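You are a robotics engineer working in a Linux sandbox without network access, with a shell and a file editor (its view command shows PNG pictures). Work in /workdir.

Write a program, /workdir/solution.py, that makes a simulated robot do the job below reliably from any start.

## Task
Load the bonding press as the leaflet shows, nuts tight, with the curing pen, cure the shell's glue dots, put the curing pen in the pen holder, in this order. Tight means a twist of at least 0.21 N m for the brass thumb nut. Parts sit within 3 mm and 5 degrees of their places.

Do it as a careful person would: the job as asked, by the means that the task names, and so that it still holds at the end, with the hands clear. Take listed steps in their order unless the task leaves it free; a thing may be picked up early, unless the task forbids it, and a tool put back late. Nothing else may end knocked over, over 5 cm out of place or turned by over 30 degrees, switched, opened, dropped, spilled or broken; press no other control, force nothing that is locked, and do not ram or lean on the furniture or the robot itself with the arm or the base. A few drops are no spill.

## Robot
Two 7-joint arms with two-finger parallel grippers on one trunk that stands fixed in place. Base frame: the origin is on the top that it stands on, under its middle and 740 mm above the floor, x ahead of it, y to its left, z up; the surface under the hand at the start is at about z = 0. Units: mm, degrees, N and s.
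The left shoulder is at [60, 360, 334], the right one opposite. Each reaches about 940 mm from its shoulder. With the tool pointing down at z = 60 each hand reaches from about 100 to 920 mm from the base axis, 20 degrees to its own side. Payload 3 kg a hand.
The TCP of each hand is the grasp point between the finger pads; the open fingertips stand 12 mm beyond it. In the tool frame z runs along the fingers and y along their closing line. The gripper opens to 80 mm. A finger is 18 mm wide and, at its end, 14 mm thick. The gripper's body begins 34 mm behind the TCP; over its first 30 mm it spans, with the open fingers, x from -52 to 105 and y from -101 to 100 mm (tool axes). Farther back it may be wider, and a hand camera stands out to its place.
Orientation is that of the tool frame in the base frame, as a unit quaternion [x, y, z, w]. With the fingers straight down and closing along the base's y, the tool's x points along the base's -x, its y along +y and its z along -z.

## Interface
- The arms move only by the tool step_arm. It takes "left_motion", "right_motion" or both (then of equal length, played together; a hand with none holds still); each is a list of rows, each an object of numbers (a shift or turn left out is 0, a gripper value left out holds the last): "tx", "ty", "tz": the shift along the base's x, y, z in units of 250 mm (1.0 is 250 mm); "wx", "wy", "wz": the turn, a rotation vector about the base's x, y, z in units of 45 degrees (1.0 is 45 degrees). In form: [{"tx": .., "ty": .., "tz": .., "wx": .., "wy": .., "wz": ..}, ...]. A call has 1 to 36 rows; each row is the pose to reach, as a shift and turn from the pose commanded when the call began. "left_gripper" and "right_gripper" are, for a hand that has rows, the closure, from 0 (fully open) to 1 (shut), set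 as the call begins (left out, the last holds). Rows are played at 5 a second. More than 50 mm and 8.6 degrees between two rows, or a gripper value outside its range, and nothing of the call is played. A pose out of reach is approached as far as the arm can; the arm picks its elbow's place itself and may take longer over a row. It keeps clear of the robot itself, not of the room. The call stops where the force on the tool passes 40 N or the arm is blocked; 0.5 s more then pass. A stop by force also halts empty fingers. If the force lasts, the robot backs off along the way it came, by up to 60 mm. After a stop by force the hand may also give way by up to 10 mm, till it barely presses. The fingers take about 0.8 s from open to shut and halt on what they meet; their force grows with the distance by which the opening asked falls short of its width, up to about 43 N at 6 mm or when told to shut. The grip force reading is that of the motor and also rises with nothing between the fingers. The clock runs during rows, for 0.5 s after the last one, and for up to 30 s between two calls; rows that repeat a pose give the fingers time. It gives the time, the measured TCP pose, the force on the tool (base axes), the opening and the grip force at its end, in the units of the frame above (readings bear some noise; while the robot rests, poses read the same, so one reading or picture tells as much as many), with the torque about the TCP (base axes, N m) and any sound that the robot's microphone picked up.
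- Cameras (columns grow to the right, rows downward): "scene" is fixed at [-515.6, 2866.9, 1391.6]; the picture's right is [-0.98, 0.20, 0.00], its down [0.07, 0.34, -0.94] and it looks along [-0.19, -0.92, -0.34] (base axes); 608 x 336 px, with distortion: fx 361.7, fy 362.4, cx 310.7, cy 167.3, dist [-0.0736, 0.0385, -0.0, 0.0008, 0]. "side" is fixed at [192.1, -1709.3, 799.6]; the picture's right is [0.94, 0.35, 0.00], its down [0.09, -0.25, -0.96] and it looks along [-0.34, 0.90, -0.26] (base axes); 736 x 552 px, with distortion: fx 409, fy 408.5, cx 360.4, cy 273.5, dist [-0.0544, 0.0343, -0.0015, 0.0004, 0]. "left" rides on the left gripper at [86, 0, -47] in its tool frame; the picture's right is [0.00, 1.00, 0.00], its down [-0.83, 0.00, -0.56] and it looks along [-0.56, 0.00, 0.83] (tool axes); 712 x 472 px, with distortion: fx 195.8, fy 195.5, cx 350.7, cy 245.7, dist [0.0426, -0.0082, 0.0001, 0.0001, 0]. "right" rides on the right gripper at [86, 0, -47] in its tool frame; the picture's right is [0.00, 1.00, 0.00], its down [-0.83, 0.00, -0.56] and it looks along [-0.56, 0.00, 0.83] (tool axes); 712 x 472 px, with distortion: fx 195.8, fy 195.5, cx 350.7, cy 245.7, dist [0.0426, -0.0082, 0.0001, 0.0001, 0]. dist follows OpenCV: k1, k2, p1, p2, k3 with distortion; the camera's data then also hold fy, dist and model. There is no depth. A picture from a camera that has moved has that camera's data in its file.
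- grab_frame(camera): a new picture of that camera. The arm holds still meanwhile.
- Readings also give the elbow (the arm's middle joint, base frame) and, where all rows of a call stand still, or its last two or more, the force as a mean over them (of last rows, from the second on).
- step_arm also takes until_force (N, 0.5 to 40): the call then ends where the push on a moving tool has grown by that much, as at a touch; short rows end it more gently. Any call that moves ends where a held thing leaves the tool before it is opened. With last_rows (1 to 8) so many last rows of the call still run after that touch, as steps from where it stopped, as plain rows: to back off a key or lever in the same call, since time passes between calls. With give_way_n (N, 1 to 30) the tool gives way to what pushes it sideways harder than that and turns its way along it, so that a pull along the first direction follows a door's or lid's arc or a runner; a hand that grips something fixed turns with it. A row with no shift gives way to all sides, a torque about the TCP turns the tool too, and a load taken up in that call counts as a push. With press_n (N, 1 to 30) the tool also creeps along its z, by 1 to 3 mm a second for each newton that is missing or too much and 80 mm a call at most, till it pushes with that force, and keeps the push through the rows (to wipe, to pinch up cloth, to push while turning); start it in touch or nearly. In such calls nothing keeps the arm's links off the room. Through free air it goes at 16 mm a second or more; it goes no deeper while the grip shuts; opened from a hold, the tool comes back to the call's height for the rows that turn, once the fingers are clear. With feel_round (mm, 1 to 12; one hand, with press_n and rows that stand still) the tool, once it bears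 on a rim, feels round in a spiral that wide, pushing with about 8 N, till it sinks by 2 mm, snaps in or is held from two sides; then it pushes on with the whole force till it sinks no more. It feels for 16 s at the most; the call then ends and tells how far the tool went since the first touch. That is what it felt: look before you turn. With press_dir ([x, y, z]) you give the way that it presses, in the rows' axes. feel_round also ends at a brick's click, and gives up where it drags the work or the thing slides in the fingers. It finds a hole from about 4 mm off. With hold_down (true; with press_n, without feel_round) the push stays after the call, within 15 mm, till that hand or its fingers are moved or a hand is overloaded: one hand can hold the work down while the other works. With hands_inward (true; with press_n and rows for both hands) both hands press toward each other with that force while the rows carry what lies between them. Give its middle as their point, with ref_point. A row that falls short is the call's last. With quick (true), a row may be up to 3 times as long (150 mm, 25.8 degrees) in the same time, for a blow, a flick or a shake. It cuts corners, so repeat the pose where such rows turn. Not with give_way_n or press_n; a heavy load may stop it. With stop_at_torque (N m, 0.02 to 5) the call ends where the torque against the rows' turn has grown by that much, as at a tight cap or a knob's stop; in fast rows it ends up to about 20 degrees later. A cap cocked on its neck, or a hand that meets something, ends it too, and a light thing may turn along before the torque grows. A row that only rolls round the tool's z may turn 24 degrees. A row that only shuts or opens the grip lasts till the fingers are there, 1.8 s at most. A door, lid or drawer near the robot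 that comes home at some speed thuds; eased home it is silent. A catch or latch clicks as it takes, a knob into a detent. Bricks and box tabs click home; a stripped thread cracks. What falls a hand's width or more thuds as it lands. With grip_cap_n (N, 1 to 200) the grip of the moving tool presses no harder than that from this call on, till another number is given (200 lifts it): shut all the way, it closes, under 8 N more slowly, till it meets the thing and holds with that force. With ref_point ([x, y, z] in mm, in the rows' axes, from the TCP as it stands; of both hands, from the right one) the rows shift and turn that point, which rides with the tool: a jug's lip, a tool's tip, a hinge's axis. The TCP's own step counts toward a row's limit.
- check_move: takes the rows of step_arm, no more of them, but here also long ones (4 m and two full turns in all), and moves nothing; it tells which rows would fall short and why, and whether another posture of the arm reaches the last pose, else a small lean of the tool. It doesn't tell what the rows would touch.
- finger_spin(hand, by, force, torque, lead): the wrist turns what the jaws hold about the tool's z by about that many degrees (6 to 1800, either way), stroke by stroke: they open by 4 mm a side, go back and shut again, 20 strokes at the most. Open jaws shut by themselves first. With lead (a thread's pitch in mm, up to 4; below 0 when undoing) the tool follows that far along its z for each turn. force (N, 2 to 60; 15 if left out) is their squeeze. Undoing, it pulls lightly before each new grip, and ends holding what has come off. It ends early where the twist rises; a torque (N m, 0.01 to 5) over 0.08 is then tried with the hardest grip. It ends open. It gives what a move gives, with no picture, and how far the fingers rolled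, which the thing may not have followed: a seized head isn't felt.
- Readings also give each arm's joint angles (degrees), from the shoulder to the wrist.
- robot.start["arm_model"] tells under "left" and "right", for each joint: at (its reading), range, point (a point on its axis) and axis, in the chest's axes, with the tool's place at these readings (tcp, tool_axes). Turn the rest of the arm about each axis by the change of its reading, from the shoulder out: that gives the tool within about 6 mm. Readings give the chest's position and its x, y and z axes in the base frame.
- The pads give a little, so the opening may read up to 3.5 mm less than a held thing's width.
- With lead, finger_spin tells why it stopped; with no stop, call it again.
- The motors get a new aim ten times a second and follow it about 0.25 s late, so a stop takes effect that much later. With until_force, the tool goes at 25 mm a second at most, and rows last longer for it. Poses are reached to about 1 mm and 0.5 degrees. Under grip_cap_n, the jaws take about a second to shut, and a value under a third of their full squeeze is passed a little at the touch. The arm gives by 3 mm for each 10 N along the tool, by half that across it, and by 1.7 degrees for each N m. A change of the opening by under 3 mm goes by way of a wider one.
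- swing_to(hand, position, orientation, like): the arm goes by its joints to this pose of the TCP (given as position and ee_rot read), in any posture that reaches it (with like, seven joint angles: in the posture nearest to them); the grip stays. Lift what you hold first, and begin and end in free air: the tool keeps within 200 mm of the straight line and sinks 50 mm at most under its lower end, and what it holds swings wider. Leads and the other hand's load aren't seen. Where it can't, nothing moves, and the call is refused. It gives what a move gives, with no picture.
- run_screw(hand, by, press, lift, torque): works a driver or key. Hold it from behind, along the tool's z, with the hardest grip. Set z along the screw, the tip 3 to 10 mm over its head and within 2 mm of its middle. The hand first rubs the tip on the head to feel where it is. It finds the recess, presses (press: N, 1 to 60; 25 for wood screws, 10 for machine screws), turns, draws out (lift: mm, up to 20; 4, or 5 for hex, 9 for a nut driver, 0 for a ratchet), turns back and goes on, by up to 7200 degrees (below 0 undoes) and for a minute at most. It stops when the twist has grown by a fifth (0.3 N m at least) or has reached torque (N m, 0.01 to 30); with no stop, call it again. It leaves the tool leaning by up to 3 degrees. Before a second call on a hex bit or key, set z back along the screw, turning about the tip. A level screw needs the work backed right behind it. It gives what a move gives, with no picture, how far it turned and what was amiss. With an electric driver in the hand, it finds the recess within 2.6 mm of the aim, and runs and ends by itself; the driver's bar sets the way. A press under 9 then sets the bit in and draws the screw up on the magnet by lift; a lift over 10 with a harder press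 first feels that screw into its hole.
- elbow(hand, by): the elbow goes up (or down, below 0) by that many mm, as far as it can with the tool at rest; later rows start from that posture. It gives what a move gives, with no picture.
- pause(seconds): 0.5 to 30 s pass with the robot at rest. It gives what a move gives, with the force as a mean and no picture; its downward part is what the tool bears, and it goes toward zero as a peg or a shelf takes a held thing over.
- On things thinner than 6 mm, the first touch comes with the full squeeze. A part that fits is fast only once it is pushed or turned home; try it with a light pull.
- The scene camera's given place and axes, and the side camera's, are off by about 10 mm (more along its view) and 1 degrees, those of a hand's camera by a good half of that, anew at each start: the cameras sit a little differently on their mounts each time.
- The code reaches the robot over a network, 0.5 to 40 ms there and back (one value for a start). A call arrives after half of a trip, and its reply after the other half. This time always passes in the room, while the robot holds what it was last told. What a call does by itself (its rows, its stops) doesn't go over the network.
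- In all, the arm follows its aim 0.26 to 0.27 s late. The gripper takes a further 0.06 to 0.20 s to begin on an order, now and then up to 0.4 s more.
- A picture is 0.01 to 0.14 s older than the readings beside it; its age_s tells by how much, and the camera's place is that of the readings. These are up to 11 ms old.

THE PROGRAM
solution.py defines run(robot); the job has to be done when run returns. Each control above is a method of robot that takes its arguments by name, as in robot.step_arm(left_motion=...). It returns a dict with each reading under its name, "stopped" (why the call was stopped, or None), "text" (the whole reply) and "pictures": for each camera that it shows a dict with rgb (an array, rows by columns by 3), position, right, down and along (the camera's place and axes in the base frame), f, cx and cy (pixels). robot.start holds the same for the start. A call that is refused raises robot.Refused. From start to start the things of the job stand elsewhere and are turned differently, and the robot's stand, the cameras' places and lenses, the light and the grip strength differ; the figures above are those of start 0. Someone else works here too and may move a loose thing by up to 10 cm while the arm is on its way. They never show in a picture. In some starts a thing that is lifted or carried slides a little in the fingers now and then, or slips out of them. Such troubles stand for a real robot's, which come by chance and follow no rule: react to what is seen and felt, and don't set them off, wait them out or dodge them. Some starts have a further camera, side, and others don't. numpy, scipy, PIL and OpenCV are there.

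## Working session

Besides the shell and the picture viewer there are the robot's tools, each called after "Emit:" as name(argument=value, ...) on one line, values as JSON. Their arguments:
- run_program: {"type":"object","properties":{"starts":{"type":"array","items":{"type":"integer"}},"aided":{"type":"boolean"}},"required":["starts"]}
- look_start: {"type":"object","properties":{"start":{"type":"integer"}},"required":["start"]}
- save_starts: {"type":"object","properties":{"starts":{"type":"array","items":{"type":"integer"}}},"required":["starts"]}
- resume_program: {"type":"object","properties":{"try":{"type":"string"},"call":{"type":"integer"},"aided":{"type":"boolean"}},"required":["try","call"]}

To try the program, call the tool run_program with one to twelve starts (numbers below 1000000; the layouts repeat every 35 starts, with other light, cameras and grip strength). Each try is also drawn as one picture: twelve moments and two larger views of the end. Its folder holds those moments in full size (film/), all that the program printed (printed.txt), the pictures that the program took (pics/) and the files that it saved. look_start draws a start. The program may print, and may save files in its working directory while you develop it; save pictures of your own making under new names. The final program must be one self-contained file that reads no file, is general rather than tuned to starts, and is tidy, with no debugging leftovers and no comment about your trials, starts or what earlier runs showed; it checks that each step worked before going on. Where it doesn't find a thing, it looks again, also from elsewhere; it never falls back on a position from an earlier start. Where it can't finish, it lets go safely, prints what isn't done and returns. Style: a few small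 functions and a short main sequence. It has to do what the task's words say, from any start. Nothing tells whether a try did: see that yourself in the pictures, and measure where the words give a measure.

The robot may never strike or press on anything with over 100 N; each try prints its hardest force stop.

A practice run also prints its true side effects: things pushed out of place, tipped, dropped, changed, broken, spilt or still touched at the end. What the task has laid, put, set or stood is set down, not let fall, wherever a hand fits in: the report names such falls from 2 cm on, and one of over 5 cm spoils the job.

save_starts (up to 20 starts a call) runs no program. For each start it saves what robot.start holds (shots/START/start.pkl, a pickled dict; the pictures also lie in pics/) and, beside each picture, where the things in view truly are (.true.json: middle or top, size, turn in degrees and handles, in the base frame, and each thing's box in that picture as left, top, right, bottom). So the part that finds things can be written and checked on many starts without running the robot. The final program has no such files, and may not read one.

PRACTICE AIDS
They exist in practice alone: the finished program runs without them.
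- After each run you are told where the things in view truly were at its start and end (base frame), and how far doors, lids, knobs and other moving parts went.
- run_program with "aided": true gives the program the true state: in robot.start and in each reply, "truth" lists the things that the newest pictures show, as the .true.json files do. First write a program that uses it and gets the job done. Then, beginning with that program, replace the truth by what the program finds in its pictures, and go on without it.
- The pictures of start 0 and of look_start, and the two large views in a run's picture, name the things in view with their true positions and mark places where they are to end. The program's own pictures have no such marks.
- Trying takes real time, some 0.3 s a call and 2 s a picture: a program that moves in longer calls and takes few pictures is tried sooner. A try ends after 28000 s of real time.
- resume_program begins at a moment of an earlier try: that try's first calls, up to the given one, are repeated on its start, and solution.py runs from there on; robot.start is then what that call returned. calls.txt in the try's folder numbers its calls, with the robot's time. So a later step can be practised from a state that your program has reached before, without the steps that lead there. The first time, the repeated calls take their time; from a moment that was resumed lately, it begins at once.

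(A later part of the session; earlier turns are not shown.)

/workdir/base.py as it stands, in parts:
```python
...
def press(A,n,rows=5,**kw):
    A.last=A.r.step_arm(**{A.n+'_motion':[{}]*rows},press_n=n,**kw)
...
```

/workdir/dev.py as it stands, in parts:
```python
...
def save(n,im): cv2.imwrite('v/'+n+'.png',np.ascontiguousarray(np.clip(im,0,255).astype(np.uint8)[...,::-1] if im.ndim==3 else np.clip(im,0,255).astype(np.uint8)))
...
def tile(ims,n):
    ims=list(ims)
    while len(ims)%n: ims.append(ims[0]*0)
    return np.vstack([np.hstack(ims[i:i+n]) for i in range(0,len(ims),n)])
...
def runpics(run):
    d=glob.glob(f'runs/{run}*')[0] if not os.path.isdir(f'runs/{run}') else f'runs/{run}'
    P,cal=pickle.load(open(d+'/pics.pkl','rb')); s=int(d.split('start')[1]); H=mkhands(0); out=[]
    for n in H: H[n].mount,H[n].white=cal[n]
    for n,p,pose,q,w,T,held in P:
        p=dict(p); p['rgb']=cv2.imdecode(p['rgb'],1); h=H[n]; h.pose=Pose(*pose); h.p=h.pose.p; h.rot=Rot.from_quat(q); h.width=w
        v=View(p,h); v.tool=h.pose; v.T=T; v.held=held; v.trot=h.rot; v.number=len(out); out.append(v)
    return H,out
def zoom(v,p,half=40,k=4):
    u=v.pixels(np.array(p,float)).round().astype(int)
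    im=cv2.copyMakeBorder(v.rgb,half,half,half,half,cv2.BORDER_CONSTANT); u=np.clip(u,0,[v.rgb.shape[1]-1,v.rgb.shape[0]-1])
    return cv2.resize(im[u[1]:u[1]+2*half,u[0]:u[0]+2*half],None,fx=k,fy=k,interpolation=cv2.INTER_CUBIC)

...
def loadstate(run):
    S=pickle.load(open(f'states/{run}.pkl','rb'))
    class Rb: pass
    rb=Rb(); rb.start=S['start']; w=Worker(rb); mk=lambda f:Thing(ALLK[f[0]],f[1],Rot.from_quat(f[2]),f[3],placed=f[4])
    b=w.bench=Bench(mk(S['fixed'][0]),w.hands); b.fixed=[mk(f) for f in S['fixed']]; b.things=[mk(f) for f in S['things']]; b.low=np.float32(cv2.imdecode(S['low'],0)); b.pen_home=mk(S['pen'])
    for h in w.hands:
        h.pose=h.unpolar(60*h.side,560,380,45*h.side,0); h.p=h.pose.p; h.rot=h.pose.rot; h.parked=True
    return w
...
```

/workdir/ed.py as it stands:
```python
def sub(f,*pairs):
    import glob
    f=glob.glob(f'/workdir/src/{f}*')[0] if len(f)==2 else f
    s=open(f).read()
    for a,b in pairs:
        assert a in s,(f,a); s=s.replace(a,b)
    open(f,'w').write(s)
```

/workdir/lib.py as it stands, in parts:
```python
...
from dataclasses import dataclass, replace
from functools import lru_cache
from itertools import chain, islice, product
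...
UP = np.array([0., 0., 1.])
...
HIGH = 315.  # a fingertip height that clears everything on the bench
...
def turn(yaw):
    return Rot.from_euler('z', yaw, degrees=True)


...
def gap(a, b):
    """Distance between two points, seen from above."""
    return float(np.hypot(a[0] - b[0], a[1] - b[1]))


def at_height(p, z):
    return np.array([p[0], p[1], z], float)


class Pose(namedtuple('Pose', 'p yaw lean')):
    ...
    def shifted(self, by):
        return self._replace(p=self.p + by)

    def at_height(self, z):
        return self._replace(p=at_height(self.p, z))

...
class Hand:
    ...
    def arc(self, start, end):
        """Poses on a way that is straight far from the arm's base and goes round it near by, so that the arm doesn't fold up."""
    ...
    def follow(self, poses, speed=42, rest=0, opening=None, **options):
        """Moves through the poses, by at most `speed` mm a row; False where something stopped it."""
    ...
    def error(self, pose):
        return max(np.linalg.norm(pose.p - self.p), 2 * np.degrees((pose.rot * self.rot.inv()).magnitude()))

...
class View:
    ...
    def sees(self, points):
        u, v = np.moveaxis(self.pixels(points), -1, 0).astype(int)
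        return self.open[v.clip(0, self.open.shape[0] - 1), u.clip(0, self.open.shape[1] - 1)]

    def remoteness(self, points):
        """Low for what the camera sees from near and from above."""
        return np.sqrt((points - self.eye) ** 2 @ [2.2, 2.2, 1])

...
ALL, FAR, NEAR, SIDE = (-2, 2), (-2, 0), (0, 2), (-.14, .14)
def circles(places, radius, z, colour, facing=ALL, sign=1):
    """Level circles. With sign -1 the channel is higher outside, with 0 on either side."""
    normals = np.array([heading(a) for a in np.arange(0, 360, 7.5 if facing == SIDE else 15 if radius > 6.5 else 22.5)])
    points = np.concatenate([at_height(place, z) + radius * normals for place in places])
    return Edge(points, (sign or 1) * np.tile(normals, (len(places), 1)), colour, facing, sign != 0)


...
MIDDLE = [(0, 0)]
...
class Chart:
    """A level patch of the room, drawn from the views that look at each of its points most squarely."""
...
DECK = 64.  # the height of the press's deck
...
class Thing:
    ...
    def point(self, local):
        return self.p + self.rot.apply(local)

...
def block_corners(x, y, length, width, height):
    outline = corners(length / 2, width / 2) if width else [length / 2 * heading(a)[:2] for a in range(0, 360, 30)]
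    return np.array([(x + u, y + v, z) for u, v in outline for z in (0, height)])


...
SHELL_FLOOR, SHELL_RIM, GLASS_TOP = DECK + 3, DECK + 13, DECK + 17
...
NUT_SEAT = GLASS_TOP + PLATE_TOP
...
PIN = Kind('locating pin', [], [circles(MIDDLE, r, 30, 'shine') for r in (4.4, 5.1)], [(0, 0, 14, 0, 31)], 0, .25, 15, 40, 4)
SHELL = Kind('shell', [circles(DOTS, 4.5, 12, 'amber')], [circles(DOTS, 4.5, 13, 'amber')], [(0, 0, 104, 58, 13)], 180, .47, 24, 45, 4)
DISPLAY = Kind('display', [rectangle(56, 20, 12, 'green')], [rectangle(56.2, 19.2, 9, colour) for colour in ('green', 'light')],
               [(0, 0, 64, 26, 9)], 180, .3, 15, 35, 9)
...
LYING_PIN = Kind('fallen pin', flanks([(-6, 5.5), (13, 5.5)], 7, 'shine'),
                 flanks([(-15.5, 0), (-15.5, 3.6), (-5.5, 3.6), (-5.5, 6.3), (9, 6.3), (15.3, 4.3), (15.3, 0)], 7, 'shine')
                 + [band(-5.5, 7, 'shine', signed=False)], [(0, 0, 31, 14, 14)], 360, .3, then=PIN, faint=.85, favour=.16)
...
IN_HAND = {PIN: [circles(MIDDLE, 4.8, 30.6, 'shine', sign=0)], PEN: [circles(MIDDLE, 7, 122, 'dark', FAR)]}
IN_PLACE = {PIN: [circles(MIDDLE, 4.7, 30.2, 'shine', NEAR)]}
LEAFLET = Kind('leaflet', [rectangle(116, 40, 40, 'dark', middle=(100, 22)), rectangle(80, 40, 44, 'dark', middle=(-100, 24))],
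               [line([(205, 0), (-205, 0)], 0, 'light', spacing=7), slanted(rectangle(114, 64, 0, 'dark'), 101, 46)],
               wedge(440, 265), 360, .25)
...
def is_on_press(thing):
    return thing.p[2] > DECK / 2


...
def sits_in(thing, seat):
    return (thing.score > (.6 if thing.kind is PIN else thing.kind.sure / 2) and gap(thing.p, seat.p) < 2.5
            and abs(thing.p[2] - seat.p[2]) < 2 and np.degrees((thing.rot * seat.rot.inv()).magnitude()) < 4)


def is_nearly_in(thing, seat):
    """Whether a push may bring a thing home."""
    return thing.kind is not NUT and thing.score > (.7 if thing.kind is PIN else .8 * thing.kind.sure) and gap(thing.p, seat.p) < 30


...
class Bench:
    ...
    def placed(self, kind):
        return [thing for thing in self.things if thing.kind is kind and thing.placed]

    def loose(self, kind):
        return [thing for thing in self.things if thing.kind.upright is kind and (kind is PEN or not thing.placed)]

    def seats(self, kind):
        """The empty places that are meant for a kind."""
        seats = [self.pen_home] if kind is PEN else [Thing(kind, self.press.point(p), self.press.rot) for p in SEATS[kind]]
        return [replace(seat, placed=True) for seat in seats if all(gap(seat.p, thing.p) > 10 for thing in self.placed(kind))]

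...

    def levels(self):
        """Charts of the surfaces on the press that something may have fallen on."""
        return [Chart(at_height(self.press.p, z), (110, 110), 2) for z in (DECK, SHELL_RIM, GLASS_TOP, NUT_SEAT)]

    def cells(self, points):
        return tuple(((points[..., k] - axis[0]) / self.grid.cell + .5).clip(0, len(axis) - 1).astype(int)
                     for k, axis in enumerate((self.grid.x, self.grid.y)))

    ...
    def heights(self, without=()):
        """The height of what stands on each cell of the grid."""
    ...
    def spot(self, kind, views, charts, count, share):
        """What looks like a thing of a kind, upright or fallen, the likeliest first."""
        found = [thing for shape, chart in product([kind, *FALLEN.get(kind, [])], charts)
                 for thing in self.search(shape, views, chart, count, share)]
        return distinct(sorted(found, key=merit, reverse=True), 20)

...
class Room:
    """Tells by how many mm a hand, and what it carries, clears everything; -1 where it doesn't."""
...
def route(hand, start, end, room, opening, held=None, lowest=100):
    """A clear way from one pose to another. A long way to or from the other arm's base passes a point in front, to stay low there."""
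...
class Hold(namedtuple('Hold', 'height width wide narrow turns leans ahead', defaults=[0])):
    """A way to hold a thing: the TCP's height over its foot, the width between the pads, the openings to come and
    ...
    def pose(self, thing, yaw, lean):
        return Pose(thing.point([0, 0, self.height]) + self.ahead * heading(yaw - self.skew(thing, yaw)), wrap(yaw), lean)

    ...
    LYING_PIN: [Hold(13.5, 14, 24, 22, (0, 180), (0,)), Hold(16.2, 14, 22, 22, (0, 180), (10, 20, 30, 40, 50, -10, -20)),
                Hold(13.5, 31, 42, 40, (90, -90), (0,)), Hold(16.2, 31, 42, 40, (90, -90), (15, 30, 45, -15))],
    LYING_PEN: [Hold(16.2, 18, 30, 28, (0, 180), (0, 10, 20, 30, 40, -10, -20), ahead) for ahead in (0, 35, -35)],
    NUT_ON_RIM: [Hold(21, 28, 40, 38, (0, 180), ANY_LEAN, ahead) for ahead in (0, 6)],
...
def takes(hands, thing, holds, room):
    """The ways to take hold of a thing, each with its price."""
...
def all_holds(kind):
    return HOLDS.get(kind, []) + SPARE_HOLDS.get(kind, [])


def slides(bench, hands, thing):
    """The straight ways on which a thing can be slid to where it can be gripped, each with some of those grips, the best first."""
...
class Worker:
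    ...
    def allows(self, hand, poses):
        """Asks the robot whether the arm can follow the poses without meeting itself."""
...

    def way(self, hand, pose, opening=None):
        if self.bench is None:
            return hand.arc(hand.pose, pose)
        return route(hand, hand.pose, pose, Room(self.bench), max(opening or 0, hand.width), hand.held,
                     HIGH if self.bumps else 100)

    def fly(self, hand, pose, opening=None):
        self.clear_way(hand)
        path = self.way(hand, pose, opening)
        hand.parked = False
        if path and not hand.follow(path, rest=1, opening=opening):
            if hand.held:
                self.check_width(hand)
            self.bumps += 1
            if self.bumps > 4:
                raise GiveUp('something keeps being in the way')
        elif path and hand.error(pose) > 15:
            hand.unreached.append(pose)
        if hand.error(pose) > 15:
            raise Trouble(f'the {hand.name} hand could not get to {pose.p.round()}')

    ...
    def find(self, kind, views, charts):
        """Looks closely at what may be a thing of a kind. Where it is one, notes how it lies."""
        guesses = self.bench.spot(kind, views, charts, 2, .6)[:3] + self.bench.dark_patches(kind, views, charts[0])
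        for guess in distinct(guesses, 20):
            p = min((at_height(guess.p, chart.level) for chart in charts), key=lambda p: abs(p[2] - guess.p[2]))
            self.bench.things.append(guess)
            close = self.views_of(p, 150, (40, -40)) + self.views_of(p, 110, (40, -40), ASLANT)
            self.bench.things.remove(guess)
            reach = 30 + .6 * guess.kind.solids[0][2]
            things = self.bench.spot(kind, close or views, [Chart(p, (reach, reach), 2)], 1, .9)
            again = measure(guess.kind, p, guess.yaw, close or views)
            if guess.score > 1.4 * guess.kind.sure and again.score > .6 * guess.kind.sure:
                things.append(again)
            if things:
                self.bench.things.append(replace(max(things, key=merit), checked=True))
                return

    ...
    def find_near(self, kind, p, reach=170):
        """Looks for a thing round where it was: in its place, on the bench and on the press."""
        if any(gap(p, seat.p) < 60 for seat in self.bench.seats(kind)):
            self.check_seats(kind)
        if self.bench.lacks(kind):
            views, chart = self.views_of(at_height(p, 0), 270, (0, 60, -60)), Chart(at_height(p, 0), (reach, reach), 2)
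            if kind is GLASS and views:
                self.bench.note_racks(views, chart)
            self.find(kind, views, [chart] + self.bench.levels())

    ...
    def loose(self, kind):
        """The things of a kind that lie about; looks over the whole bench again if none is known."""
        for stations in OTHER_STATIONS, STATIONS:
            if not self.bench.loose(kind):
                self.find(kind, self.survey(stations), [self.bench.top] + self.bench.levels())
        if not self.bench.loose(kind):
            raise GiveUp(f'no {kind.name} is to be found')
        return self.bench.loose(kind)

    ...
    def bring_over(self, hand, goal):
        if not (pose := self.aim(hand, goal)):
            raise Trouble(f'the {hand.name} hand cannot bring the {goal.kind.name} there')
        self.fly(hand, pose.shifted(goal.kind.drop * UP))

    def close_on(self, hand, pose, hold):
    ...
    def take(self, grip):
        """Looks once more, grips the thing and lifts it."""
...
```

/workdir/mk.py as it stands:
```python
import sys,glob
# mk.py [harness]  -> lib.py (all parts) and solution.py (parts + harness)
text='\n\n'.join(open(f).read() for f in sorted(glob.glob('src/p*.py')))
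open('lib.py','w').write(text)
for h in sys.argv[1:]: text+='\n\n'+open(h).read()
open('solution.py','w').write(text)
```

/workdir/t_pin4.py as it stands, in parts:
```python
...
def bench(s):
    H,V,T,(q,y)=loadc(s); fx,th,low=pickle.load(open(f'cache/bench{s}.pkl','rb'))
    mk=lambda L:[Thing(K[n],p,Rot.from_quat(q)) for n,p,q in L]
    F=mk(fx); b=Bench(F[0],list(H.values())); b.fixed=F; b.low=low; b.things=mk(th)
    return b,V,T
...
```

```bash
cd /workdir; grep -h -A1 "measure_at <pin .*\[#[0-9]* #" runs/0[345]*/log.txt | grep " off " | grep -v "311.[0-9] 19[12]" | sed 's/^ *[0-9]* *-> //' | cut -c1-125 | awk '{print}' | awk '!s[substr($0,1,16)]++' | grep -v " s0\.[0-5]" | head -30
python - <<'E'
from ed import sub
sub('p3',('''        """Charts of the surfaces on the press that something may have fallen on."""
        return [Chart(at_height(self.press.p, z), (110, 110), 2) for z in (DECK, SHELL_RIM, GLASS_TOP, NUT_SEAT)]
''','''        """Charts of the surfaces that something may have fallen on: those on the press, and the tops of flat things."""
        tops = [at_height(self.press.p, z) for z in (DECK, SHELL_RIM, GLASS_TOP, NUT_SEAT)]
        tops += [at_height(thing.p, thing.point(block_corners(*thing.kind.solids[0]))[:, 2].max())
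                 for kind in (GLASS, PLATE) for thing in self.loose(kind)]
        return [Chart(p, (110, 110), 2) for p in tops]
'''),('''        return [thing for thing in things if thing.score > share * kind.sure
                and (kind is not LYING_PIN or heights[self.cells(thing.p)] < chart.level + 1)][:count]
''','''        if kind is LYING_PIN:  # on the dark press a real one stands out more than the rings and dots do
            things = [thing for thing in things if heights[self.cells(thing.p)] < chart.level + 1
                      and all(gap(thing.p, pin.p) > 12 for pin in self.placed(PIN))
                      and (not is_on_press(thing) or thing.score > 1.55 * share * kind.sure)]
        return [thing for thing in things if thing.score > share * kind.sure][:count]
'''))
E
python mk.py; python -u - <<E
from dev import *
H,V=runpics('057_start130')
w=loadstate(25); b=w.bench
print([(t.kind.name,t.p.round()) for t in b.things])
b.things=[t for t in b.things if t.kind is not PIN]+[s for s in b.seats(PIN) if gap(s.p,(238,114))>10]
f=lambda L:[(t.kind.name,t.p.round().tolist(),round(t.yaw),round(t.score,2),round(t.mark,2)) for t in L]
print(f(b.spot(PIN,V[43:46],[Chart((361,341,0),(170,170),2)]+b.levels(),2,.6)))
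print(f(b.spot(PIN,V[46:60],[b.top]+b.levels(),2,.6)))
print(f(b.spot(PIN,V[68:82],[b.top]+b.levels(),2,.6)))
near=sorted(V[43:180],key=lambda v:v.remoteness(np.array([462,433,25]))+1e3*(not v.sees(np.array([462,433,25.]))))[:4]
save('a',tile([zoom(v,(462,433,25),45,4) for v in near+V[43:46]],4))
E
```

```text
<pin [311.5 -13.9  54. ] s1.00 m0.00> off [0.2 0.2 0. ] TRUE[312.0, -14.0, 70.0] y-60.0 t0 z[54.0, 85.0]
<pin [315.7  18.5  54. ] s0.98 m0.00> off [4.3 4.7 0. ] TRUE[313.0, 16.0, 71.0] y-104.0 t15 z[54.0, 89.0]
<pin [316.3  17.9  54. ] s0.96 m0.00> off [4.9 4.1 0. ] TRUE[313.0, 16.0, 71.0] y-104.0 t15 z[54.0, 89.0]
<pin [239.3  14.5  54. ] s1.00 m0.00> off [0.8 0.6 0. ] TRUE[239.0, 14.0, 70.0] y-15.0 t0 z[54.0, 85.0]
<pin [270.  -35.4  54. ] s0.91 m0.00> off [8.4 0.8 0. ] TRUE[266.0, -35.0, 74.0] y77.0 t21 z[56.0, 92.0]
<pin [262.  -36.6  54. ] s1.00 m0.00> off [ 0.4 -0.4  0. ] TRUE[262.0, -36.0, 70.0] y75.0 t0 z[54.0, 85.0]
<pin [189.  -36.2  54. ] s0.99 m0.00> off [0.4 0.  0. ] TRUE[189.0, -36.0, 70.0] y-144.0 t0 z[54.0, 85.0]
<pin [311.8 -14.7  54. ] s1.00 m0.00> off [ 0.2 -0.8  0. ] TRUE[312.0, -14.0, 70.0] y-176.0 t0 z[54.0, 85.0]
<pin [311.8 -13.5  54. ] s1.00 m0.00> off [0.4 0.6 0. ] TRUE[312.0, -14.0, 70.0] y148.0 t0 z[54.0, 85.0]
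<pin [311.8 -86.2  54. ] s1.00 m0.00> off [ 0.4 -0.2  0. ] TRUE[312.0, -86.0, 70.0] y-121.0 t0 z[54.0, 85.0]
<pin [ 260.5 -136.4   54. ] s1.00 m0.00> off [-0.9 -0.4  0. ] TRUE[261.0, -136.0, 70.0] y43.0 t0 z[54.0, 85.0]
<pin [ 238.7 -185.2   54. ] s0.99 m0.00> off [0.  0.8 0. ] TRUE[239.0, -186.0, 70.0] y153.0 t0 z[54.0, 85.0]
<pin [133.3  15.8  54. ] s0.97 m0.00> off [-5.1  1.3  0. ] TRUE[137.0, 15.0, 72.0] y-131.0 t10 z[55.0, 89.0]
<pin [138.3  15.   54. ] s1.00 m0.00> off [0.  0.6 0. ] TRUE[139.0, 15.0, 70.0] y-135.0 t0 z[54.0, 85.0]
<pin [239.  285.7  54. ] s0.98 m0.00> off [ 0.6 -0.4  0. ] TRUE[239.0, 286.0, 70.0] y-25.0 t0 z[54.0, 85.0]
<pin [ 311.4 -286.4   54. ] s1.00 m0.00> off [ 0.  -0.8  0. ] TRUE[311.0, -286.0, 70.0] y-53.0 t0 z[54.0, 85.0]
<pin [311.9  13.8  54. ] s1.00 m0.00> off [ 0.4 -0.2  0. ] TRUE[312.0, 14.0, 70.0] y-55.0 t0 z[54.0, 85.0]
<pin [262.4 113.9  54. ] s1.00 m0.00> off [0.6 0.  0. ] TRUE[262.0, 114.0, 70.0] y-28.0 t0 z[54.0, 85.0]
<pin [312.  -86.4  54. ] s0.99 m0.00> off [ 0.4 -0.6  0. ] TRUE[312.0, -86.0, 70.0] y-140.0 t0 z[54.0, 85.0]
<pin [234.1 -86.2  54. ] s0.95 m0.00> off [-4.5 -0.4  0. ] TRUE[237.0, -86.0, 71.0] y-46.0 t10 z[54.0, 88.0]
<pin [239.4 -86.8  54. ] s0.98 m0.00> off [ 0.8 -0.9  0. ] TRUE[239.0, -86.0, 70.0] y-46.0 t0 z[54.0, 85.0]
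<pin [238.3 -85.2  54. ] s0.99 m0.00> off [-0.4  0.6  0. ] TRUE[238.0, -86.0, 70.0] y-137.0 t0 z[54.0, 85.0]
<pin [ 315.5 -112.6   54. ] s0.99 m0.00> off [4.1 1.3 0. ] TRUE[313.0, -113.0, 71.0] y105.0 t11 z[55.0, 88.0]
<pin [ 311.4 -114.4   54. ] s0.99 m0.00> off [ 0.  -0.6  0. ] TRUE[312.0, -114.0, 70.0] y105.0 t0 z[54.0, 85.0]
<pin [ 238.1 -185.    54. ] s0.99 m0.00> off [-0.2  0.6  0. ] TRUE[238.0, -186.0, 70.0] y-26.0 t0 z[54.0, 85.0]
<pin [310.9 191.8  54. ] s0.65 m0.00> off [-0.8  5.4  0. ] TRUE[312.0, 114.0, 70.0] y-135.0 t0 z[54.0, 85.0]
<pin [230.4  34.7  54. ] s0.75 m0.00> off [-7.9 -1.3  0. ] TRUE[229.0, 24.0, 71.0] y-4.0 t90 z[63.0, 79.0]
<pin [230.4  35.8  54. ] s0.71 m0.00> off [-7.9 -0.2  0. ] TRUE[229.0, 24.0, 71.0] y-4.0 t90 z[63.0, 79.0]
<pin [237.2  35.7  54. ] s0.74 m0.00> off [-1.1 -0.4  0. ] TRUE[237.0, 23.0, 71.0] y-4.0 t90 z[61.0, 81.0]
<pin [235.3  25.3  54. ] s0.60 m0.00> off [ -3.  -10.7   0. ] TRUE[237.0, 23.0, 71.0] y-4.0 t90 z[61.0, 81.0]
[('curing pen', array([ 390., -220.,    6.])), ('pressure plate', array([ 216., -214.,    0.])), ('shell', array([452., 103.,   0.])), ('display', array([375., 516.,   0.])), ('thumb nut', array([ 367., -116.,    0.])), ('thumb nut', array([470., -20.,   0.])), ('glass', array([471., 425.,  14.])), ('locating pin', array([371., 336.,   0.])), ('locating pin', array([219., 461.,   0.])), ('locating pin', array([ 85., 155.,   0.])), ('locating pin', array([ 98., 213.,   0.]))]
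[('fallen pin', [463.0, 432.0, 19.0], 8, np.float32(0.65), 2.66), ('locating pin', [446.0, 418.0, 19.0], 0, np.float32(0.52), 0.56), ('fallen pin', [448.0, 379.0, 19.0], 40, np.float32(0.33), 1.82)]
[('fallen pin', [463.0, 433.0, 19.0], 9, np.float32(0.83), 2.95), ('fallen pin', [265.0, -201.0, 18.0], -88, np.float32(0.33), 0.9)]
[('fallen pin', [462.0, 433.0, 19.0], 11, np.float32(0.84), 2.76), ('fallen pin', [225.0, -252.0, 18.0], 83, np.float32(0.32), 1.14), ('fallen pin', [215.0, -235.0, 18.0], 144, np.float32(0.25), 0.89), ('locating pin', [18.0, 65.0, 0.0], 0, np.float32(0.27), 0.28)]
```

```bash
cd /workdir; grep -h "blocked" runs/*/log.txt | sed 's/.*the arm was blocked/blocked/' | cut -c1-70 | sort | uniq -c; grep -l "blocked" runs/*/log.txt | tr '\n' ' '; echo; ./lg2 057_start124 436 441 250;  ./lg2 057_start130 1000 1024 250
```

```text
      2 blocked (arm near the other arm) 
      1 blocked (arm near the robot's body) 
      1 blocked (arm near the robot's body); the commanded pose is now the mea
      1 blocked (forearm on something outside) 
      7 blocked (hand on something outside) 
runs/025_start2/log.txt runs/040_start46/log.txt runs/045_start76/log.txt runs/057_start124/log.txt runs/057_start129/log.txt 
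 436 -> width 13.1 force 36.8
 437 STOP l (189.0,-304.9,93.4 y-170 l-20) F [-0.1, -0.7, 0.6] 3 : the arm was blocked (arm near the other arm) 
 437 !! load the left hand could not get to [262. -136. 118.]
 437 put_back left
 441 -> #42 w13.1 held [7.9 -0. 22.3] centre [188.1 -302.7 51.9] TRUE[188.0, -303.0, 52.0] y-24.0 t0 z[36.0, 67.0]
 1007 STOP r (234.0,108.0,157.2 y-120 l70) F [-0.6, 0.3, 1.2] (row 23: joint 5 at its end ; short by 36.0 mm) [70.8, 6.8, 2.0, 151.9, -163.5, 49.6, -6.8]
 1007 !! load the right hand could not get to [235. 107. 120.]
 1007 put_back right
 1017 -> #168 w12.3 held [-4.5 0. 17.6] centre [261.7 -36.9 39.5] TRUE[312.0, 115.0, 70.0] y-131.0 t0 z[54.0, 85.0]
 1023 STOP r (250.2,-45.4,21.8 y30 l-20) F [0.1, -0.1, 0.3] 2 : 
 1023 -> #168 w12.2 held [-4.5 0. 17.6] centre [259.1 -40.3 13.8] TRUE[312.0, 115.0, 70.0] y-131.0 t0 z[54.0, 85.0]
```

```bash
cd /workdir; grep -h -B6 -A3 "blocked" runs/057_start129/log.txt | cut -c1-190; python - <<'E'
from ed import sub
sub('p3',('''    def levels(self):
        """Charts of the surfaces that something may have fallen on: those on the press, and the tops of flat things."""
        tops = [at_height(self.press.p, z) for z in (DECK, SHELL_RIM, GLASS_TOP, NUT_SEAT)]
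        tops += [at_height(thing.p, thing.point(block_corners(*thing.kind.solids[0]))[:, 2].max())
                 for kind in (GLASS, PLATE) for thing in self.loose(kind)]
''','''    def levels(self, kind):
        """Charts of the surfaces that a kind may have fallen on: those on the press, and the tops of larger things."""
        tops = [at_height(self.press.p, z) for z in (DECK, SHELL_RIM, GLASS_TOP, NUT_SEAT)]
        tops += [at_height(thing.p, thing.point(block_corners(*thing.kind.solids[0]))[:, 2].max())
                 for thing in self.loose(GLASS) + self.loose(PLATE) if kind in (PIN, DISPLAY)]
'''),('''        if kind is LYING_PIN:  # on the dark press a real one stands out more than the rings and dots do
            things = [thing for thing in things if heights[self.cells(thing.p)] < chart.level + 1
                      and all(gap(thing.p, pin.p) > 12 for pin in self.placed(PIN))
                      and (not is_on_press(thing) or thing.score > 1.55 * share * kind.sure)]
''','''        if kind.upright is PIN and chart.level:  # on these dark surfaces a real one stands out more than rings, dots and glare do
            things = [thing for thing in things if thing.score > .5 * share and all(gap(thing.p, pin.p) > 12 for pin in self.placed(PIN))]
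        if kind is LYING_PIN:
            things = [thing for thing in things if heights[self.cells(thing.p)] < chart.level + 1]
'''),("(.6 if thing.kind is PIN else thing.kind.sure / 2)","(PIN_SEATED if thing.kind is PIN else thing.kind.sure / 2)"),
("(.7 if thing.kind is PIN else .8 * thing.kind.sure)","(PIN_SEATED if thing.kind is PIN else .8 * thing.kind.sure)"),
("IN_PLACE = {PIN: [circles(MIDDLE, 4.7, 30.2, 'shine', NEAR)]}\n","IN_PLACE = {PIN: [circles(MIDDLE, 4.7, 30.2, 'shine', NEAR)]}\nPIN_SEATED = .82  # the contrast that tells a pin's top from an empty hole, or from a pin that lies there\n"))
sub('p4',("""                Hold(13.5, 31, 42, 40, (90, -90), (0,)), Hold(16.2, 31, 42, 40, (90, -90), (15, 30, 45, -15))],
""","""                *(Hold(13.5, 31, 42, 40, (90, -90), (0,), ahead) for ahead in (0, 5, -5)),
                Hold(16.2, 31, 42, 40, (90, -90), (15, 30, 45, -15))],
"""))
sub('p5',("[chart] + self.bench.levels())","[chart] + self.bench.levels(kind))"),("[self.bench.top] + self.bench.levels())","[self.bench.top] + self.bench.levels(kind))"),
("            if guess.score > 1.4 * guess.kind.sure and again.score > .6 * guess.kind.sure:\n","            if guess.score > 1.4 * guess.kind.sure and again.score > (1.2 if p[2] else .6) * guess.kind.sure:\n"),
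('''    def way(self, hand, pose, opening=None):
        if self.bench is None:
            return hand.arc(hand.pose, pose)
        return route(hand, hand.pose, pose, Room(self.bench), max(opening or 0, hand.width), hand.held,
                     HIGH if self.bumps else 100)
''','''    def way(self, hand, pose, opening=None):
        """A clear way to a pose; once a hand has met something unknown, as high a one as the arm can take."""
        if self.bench is None:
            return hand.arc(hand.pose, pose)
        plan = partial(route, hand, hand.pose, pose, Room(self.bench), max(opening or 0, hand.width), hand.held)
        for lowest in (HIGH, 200) if self.bumps and min(map(hand.elbow_room, (hand.pose, pose))) > 0 else ():
            if (path := plan(lowest)) and self.allows(hand, path):
                return path
        return plan()
'''),
('''        if path and not hand.follow(path, rest=1, opening=opening):
''','''        if path and not hand.follow(path, rest=1, opening=opening) and 'arm near' not in hand.stopped:
'''),
('''        self.fly(hand, pose.shifted(goal.kind.drop * UP))
''','''        if hand.error(pose.at_height(hand.p[2])) > 3:
            self.fly(hand, pose.shifted(goal.kind.drop * UP))
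'''))
sub('p1',("from functools import lru_cache","from functools import lru_cache, partial"))
E
python mk.py; python -u - <<E
from dev import *
H,V=runpics('057_start130')
w=loadstate(25); b=w.bench
b.things=[t for t in b.things if t.kind not in (PIN,)]+[s for s in b.seats(PIN) if gap(s.p,(238,114))>10]
f=lambda L:[(t.kind.name,t.p.round().tolist(),round(t.yaw),round(float(t.score),2),round(t.mark,2)) for t in L]
print(f(b.spot(PIN,V[43:46],[Chart((361,341,0),(170,170),2)]+b.levels(PIN),2,.6)))
print(f(b.spot(PIN,V[68:82],[b.top]+b.levels(PIN),2,.6)))
print(f(b.spot(DISPLAY,V[43:46],b.levels(DISPLAY),2,.6)))
print(f(b.spot(DISPLAY,V[68:82],b.levels(DISPLAY),2,.6)))
b.things=[t for t in b.things if t.kind not in (PIN,SHELL)]; b.things+=[s for s in b.seats(PIN) if gap(s.p,(312,186))>10]+b.seats(SHELL)
for k in (191,194,197,200,203): print(k,f(b.spot(PIN,V[k:k+3],b.levels(PIN),2,.6)))
H,V=runpics('057_start131')
w=loadstate(26); b=w.bench
b.things=[t for t in b.things if t.kind not in (PIN,SHELL,DISPLAY,GLASS)]; b.things+=[s for s in b.seats(PIN) if gap(s.p,(238,36))>10]+b.seats(SHELL)+b.seats(GLASS)
for k in (45,51):
    S=b.spot(PIN,V[k:k+3],b.levels(PIN),2,.6); print(k,f(S))
    if S:
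        t=S[0]; b.things.append(t); room=Room(b,[t]); print(Counter((h.name,hold.width,hold.ahead,p.lean) for _,h,hold,p in takes(w.hands,t,all_holds(t.kind),room))); b.things.remove(t)
E
```

```text
   99 load locating pin
   99  choose <pin [207.6 -79.9   0. ] s0.35 m0.89> [<pin [ 238.3 -113.6   54. ]>] [  ]
   99   -> [l w30 (207.6,-79.9,24.0 y0 l-20)->(238.3,-113.6,78.0 y-120 l-20)] 
   99  take [l w30 (207.6,-79.9,24.0 y0 l-20)->(238.3,-113.6,78.0 y-120 l-20)]
  109   recheck <pin [207.6 -79.9   0. ] s0.35 m0.89> #22
  109    find_near locating pin [207.6 -79.9   0. ]
  119     STOP l (262.6,-234.5,145.0 y-96 l25) F [-0.8, -0.9, -0.4] 15 : the arm was blocked (arm near the other arm) 
  119     measure_at <pin [ 238.3 -113.6   54. ]> [#23 #24 #25]
  119      -> <pin [ 241.5 -116.2   54. ] s0.41 m0.00> off [ 3.2 -2.6  0. ] TRUE[206.0, -83.0, 16.0] y113.0 t0 z[0.0, 31.0]
  119     measure_at <pin [ 311.3 -113.6   54. ]> [#23 #24 #25]
[('fallen pin', [463.0, 432.0, 19.0], 8, 0.65, 2.66), ('locating pin', [446.0, 418.0, 19.0], 0, 0.52, 0.56), ('fallen pin', [448.0, 379.0, 19.0], 40, 0.33, 1.82)]
[('fallen pin', [462.0, 433.0, 19.0], 11, 0.84, 2.76), ('fallen pin', [225.0, -252.0, 18.0], 83, 0.32, 1.14), ('locating pin', [18.0, 65.0, 0.0], 0, 0.27, 0.28)]
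[('upturned display', [483.0, 440.0, 19.0], 91, 0.19, 0.27)]
[]
191 [('fallen pin', [257.0, 195.0, 77.0], -3, 0.55, 2.07), ('fallen pin', [264.0, 110.0, 77.0], 179, 0.46, 2.23)]
194 [('fallen pin', [258.0, 195.0, 77.0], -3, 0.52, 1.97), ('fallen pin', [257.0, 110.0, 77.0], 0, 0.44, 2.16), ('locating pin', [268.0, 130.0, 77.0], 0, 0.52, 0.36)]
197 [('fallen pin', [257.0, 195.0, 77.0], -4, 0.52, 2.22), ('fallen pin', [290.0, 111.0, 77.0], -9, 0.5, 2.27), ('locating pin', [267.0, 127.0, 77.0], 0, 0.31, 0.41)]
200 [('fallen pin', [256.0, 109.0, 77.0], 0, 0.56, 2.1), ('fallen pin', [303.0, 194.0, 77.0], 180, 0.49, 1.97), ('locating pin', [262.0, 72.0, 64.0], 0, 0.46, 0.34)]
203 [('fallen pin', [254.0, 106.0, 77.0], 5, 0.44, 2.01), ('fallen pin', [258.0, 192.0, 77.0], -166, 0.41, 1.94)]
45 [('fallen pin', [229.0, 23.0, 64.0], -96, 0.67, 2.42), ('fallen pin', [261.0, -35.0, 81.0], 179, 0.38, 1.81), ('fallen pin', [279.0, 95.0, 64.0], -175, 0.36, 1.67), ('fallen pin', [292.0, 47.0, 81.0], -175, 0.34, 1.18), ('fallen pin', [198.0, -256.0, 18.0], -169, 0.34, 1.0)]
Counter({('left', 31, 0, 15): 2, ('left', 31, 0, -15): 2, ('right', 31, 0, 15): 2, ('right', 31, 0, -15): 2, ('left', 31, 5, 0): 1, ('left', 31, -5, 0): 1, ('right', 31, 5, 0): 1, ('right', 31, -5, 0): 1})
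51 [('fallen pin', [236.0, 23.0, 64.0], -98, 0.63, 3.14), ('fallen pin', [259.0, -35.0, 81.0], -178, 0.45, 1.74), ('fallen pin', [231.0, -96.0, 64.0], -43, 0.38, 1.54), ('fallen pin', [286.0, -42.0, 81.0], 41, 0.35, 2.61)]
Counter()
```

```bash
cd /workdir; python - <<'E'
from ed import sub
sub('p4',("""                *(Hold(13.5, 31, 42, 40, (90, -90), (0,), ahead) for ahead in (0, 5, -5)),
""","""                *(Hold(height, 31, 42, 40, (90, -90), (0,), ahead) for height, ahead in ((13.5, 0), (14.4, 6), (14.4, -6))),
"""))
sub('p5',("            if guess.score > 1.4 * guess.kind.sure and again.score > (1.2 if p[2] else .6) * guess.kind.sure:\n",
"            if guess.score > 1.4 * guess.kind.sure and again.score > .6 * guess.kind.sure and not (kind is PIN and p[2]):\n"))
E
python mk.py; python -u - <<E
from dev import *
w=loadstate(26); b=w.bench
b.things=[t for t in b.things if t.kind not in (PIN,SHELL,DISPLAY,GLASS)]; b.things+=[s for s in b.seats(PIN) if gap(s.p,(238,36))>10]+b.seats(SHELL)+b.seats(GLASS)
for p,y in (((236,23),-98),((237,23),-94),((229,23),-96),((238,0),90),((312,58),10),((308,58),-36)):
    t=Thing(LYING_PIN,np.array([*p,64.]),turn(y)); b.things.append(t); room=Room(b,[t]); print(p,Counter((h.name[0],hold.width,hold.ahead,p.lean) for _,h,hold,p in takes(w.hands,t,all_holds(t.kind),room)),len(slides(b,w.hands,t))); b.things.remove(t)
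E
./lg2 057_start131 680 1030 170 | grep -v "^ *[0-9]* -> #" | head -40
```

```text
(236, 23) Counter({('l', 31, 6, 0): 1, ('l', 31, -6, 0): 1, ('r', 31, 6, 0): 1, ('r', 31, -6, 0): 1}) 1
(237, 23) Counter({('l', 31, 6, 0): 1, ('l', 31, -6, 0): 1, ('r', 31, 6, 0): 1, ('r', 31, -6, 0): 1}) 0
(229, 23) Counter({('l', 31, 0, 15): 2, ('l', 31, 0, -15): 2, ('r', 31, 0, 15): 2, ('r', 31, 0, -15): 2, ('l', 31, 6, 0): 1, ('l', 31, -6, 0): 1, ('r', 31, 6, 0): 1, ('r', 31, -6, 0): 1}) 1
(238, 0) Counter() 0
(312, 58) Counter() 0
(308, 58) Counter() 0
 709 -> KNOWN pressure_plate<plate [279.8 -237.7 0. ] y176.8 s0.77 m0.43> TRUE ((280.0, -238.0, 23.0), 177.0, 0, (0.0, 45.0))
 709 load pressure plate
 709 choose <plate [279.8 -237.7 0. ] y176.8 s0.77 m0.43> [<plate [274.8 0. 81. ] y90.0>] []
 718 -> [l w52 (279.8,-237.7,38.0 y177 l0)->(274.8,0.0,119.0 y-90 l-0)] 
 728 -> <plate [279.4 -237.9 0. ] y176.8 s0.77 m0.43>TRUE[280.0, -238.0, 23.0] y177.0 t0 z[0.0, 45.0]
 742 -> width 32.0 force 35.2
 754 STOP l (275.1,-0.4,125.8 y-90 l0) F [-0.3, -1.1, -2.4] 13 : 
 767 STOP l (274.1,-3.0,123.4 y-89 l-0) F [0.0, 0.0, -2.3] 6 sank
 767 -> False (274.1,-3.0,123.4 y-89 l-0) F[0.0, 0.0, -2.3]
 776 STOP l (274.7,-0.9,139.5 y-90 l-0) F [-0.3, -1.4, -4.5] 7 : 
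 794 -> True (273.3,-3.9,122.3 y-93 l1) F[8.5, 11.7, 6.3]
 798 -> <plate [274.3 -1.6 81. ] y89.7 s0.53 m0.00> off [-0.5 -1.6 0. ] TRUE[274.0, 0.0, 108.0] y-90.0 t4 z[78.0, 137.0]
 798 check_pins
 801 find_near pin [238.3 36. 54. ]
 810 -> <pin [235.3 25.3 54. ] s0.60 m0.00> off [-3. -10.7 0. ] TRUE[237.0, 23.0, 71.0] y-4.0 t90 z[61.0, 81.0]
 867 -> KNOWN TRUE ((237.0, 23.0, 71.0), -4.0, 90, (61.0, 81.0))
 867 survey [[60 300 25] [30 400 10] [5 500 5] [-20 270 30] [-30 470 5] [-60 400 15]]
 917 -> [#119 #120 #121 #122 #123 #124] 
 937 choose <pin [238.4 22.3 64. ] y-96.2 s0.42 m0.85> [<pin [238.3 36. 54. ]>] []
 937 move_aside <pin [238.4 22.3 64. ] y-96.2 s0.42 m0.85> fallen pin []
 937 choose <pin [238.4 22.3 64. ] y-96.2 s0.42 m0.85> [] []
 937 find_near pin [238.4 22.3 64. ]
 949 -> <pin [237.2 35.7 54. ] s0.40 m0.00> off [-1.1 -0.4 0. ] TRUE[237.0, 23.0, 71.0] y-4.0 t90 z[61.0, 81.0]
 975 -> KNOWN fallen_pin<pin [248.1 9.9 98.7] y3.2 s0.30 m1.08> TRUE ((237.0, 23.0, 71.0), -4.0, 90, (61.0, 81.0))
 975 choose <pin [248.1 9.9 98.7] y3.2 s0.30 m1.08> [<pin [238.3 36. 54. ]>] []
 975 move_aside <pin [248.1 9.9 98.7] y3.2 s0.30 m1.08> fallen pin []
 975 choose <pin [248.1 9.9 98.7] y3.2 s0.30 m1.08> [] []
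 975 find_near pin [248.1 9.9 98.7]
 986 -> <pin [237.4 35.7 54. ] s0.46 m0.00> off [-0.9 -0.4 0. ] TRUE[237.0, 23.0, 71.0] y-4.0 t90 z[61.0, 81.0]
 1013 -> KNOWN fallen_pin<pin [238.4 22.4 64. ] y-95.7 s0.57 m0.97> TRUE ((237.0, 23.0, 71.0), -4.0, 90, (61.0, 81.0))
 1013 choose <pin [238.4 22.4 64. ] y-95.7 s0.57 m0.97> [<pin [238.3 36. 54. ]>] []
 1013 move_aside <pin [238.4 22.4 64. ] y-95.7 s0.57 m0.97> fallen pin []
 1013 choose <pin [238.4 22.4 64. ] y-95.7 s0.57 m0.97> [] []
 1013 !! load no hand can get at the pin
 1023 END 1106
```

```bash
cd /workdir; python mk.py h_log.py; rm -rf runs/057_start{128,129,132,133,134,135}/pics*; df -h . | tail -1
```

```text
/dev/vda        252G  4.9G   77G   6% /
```

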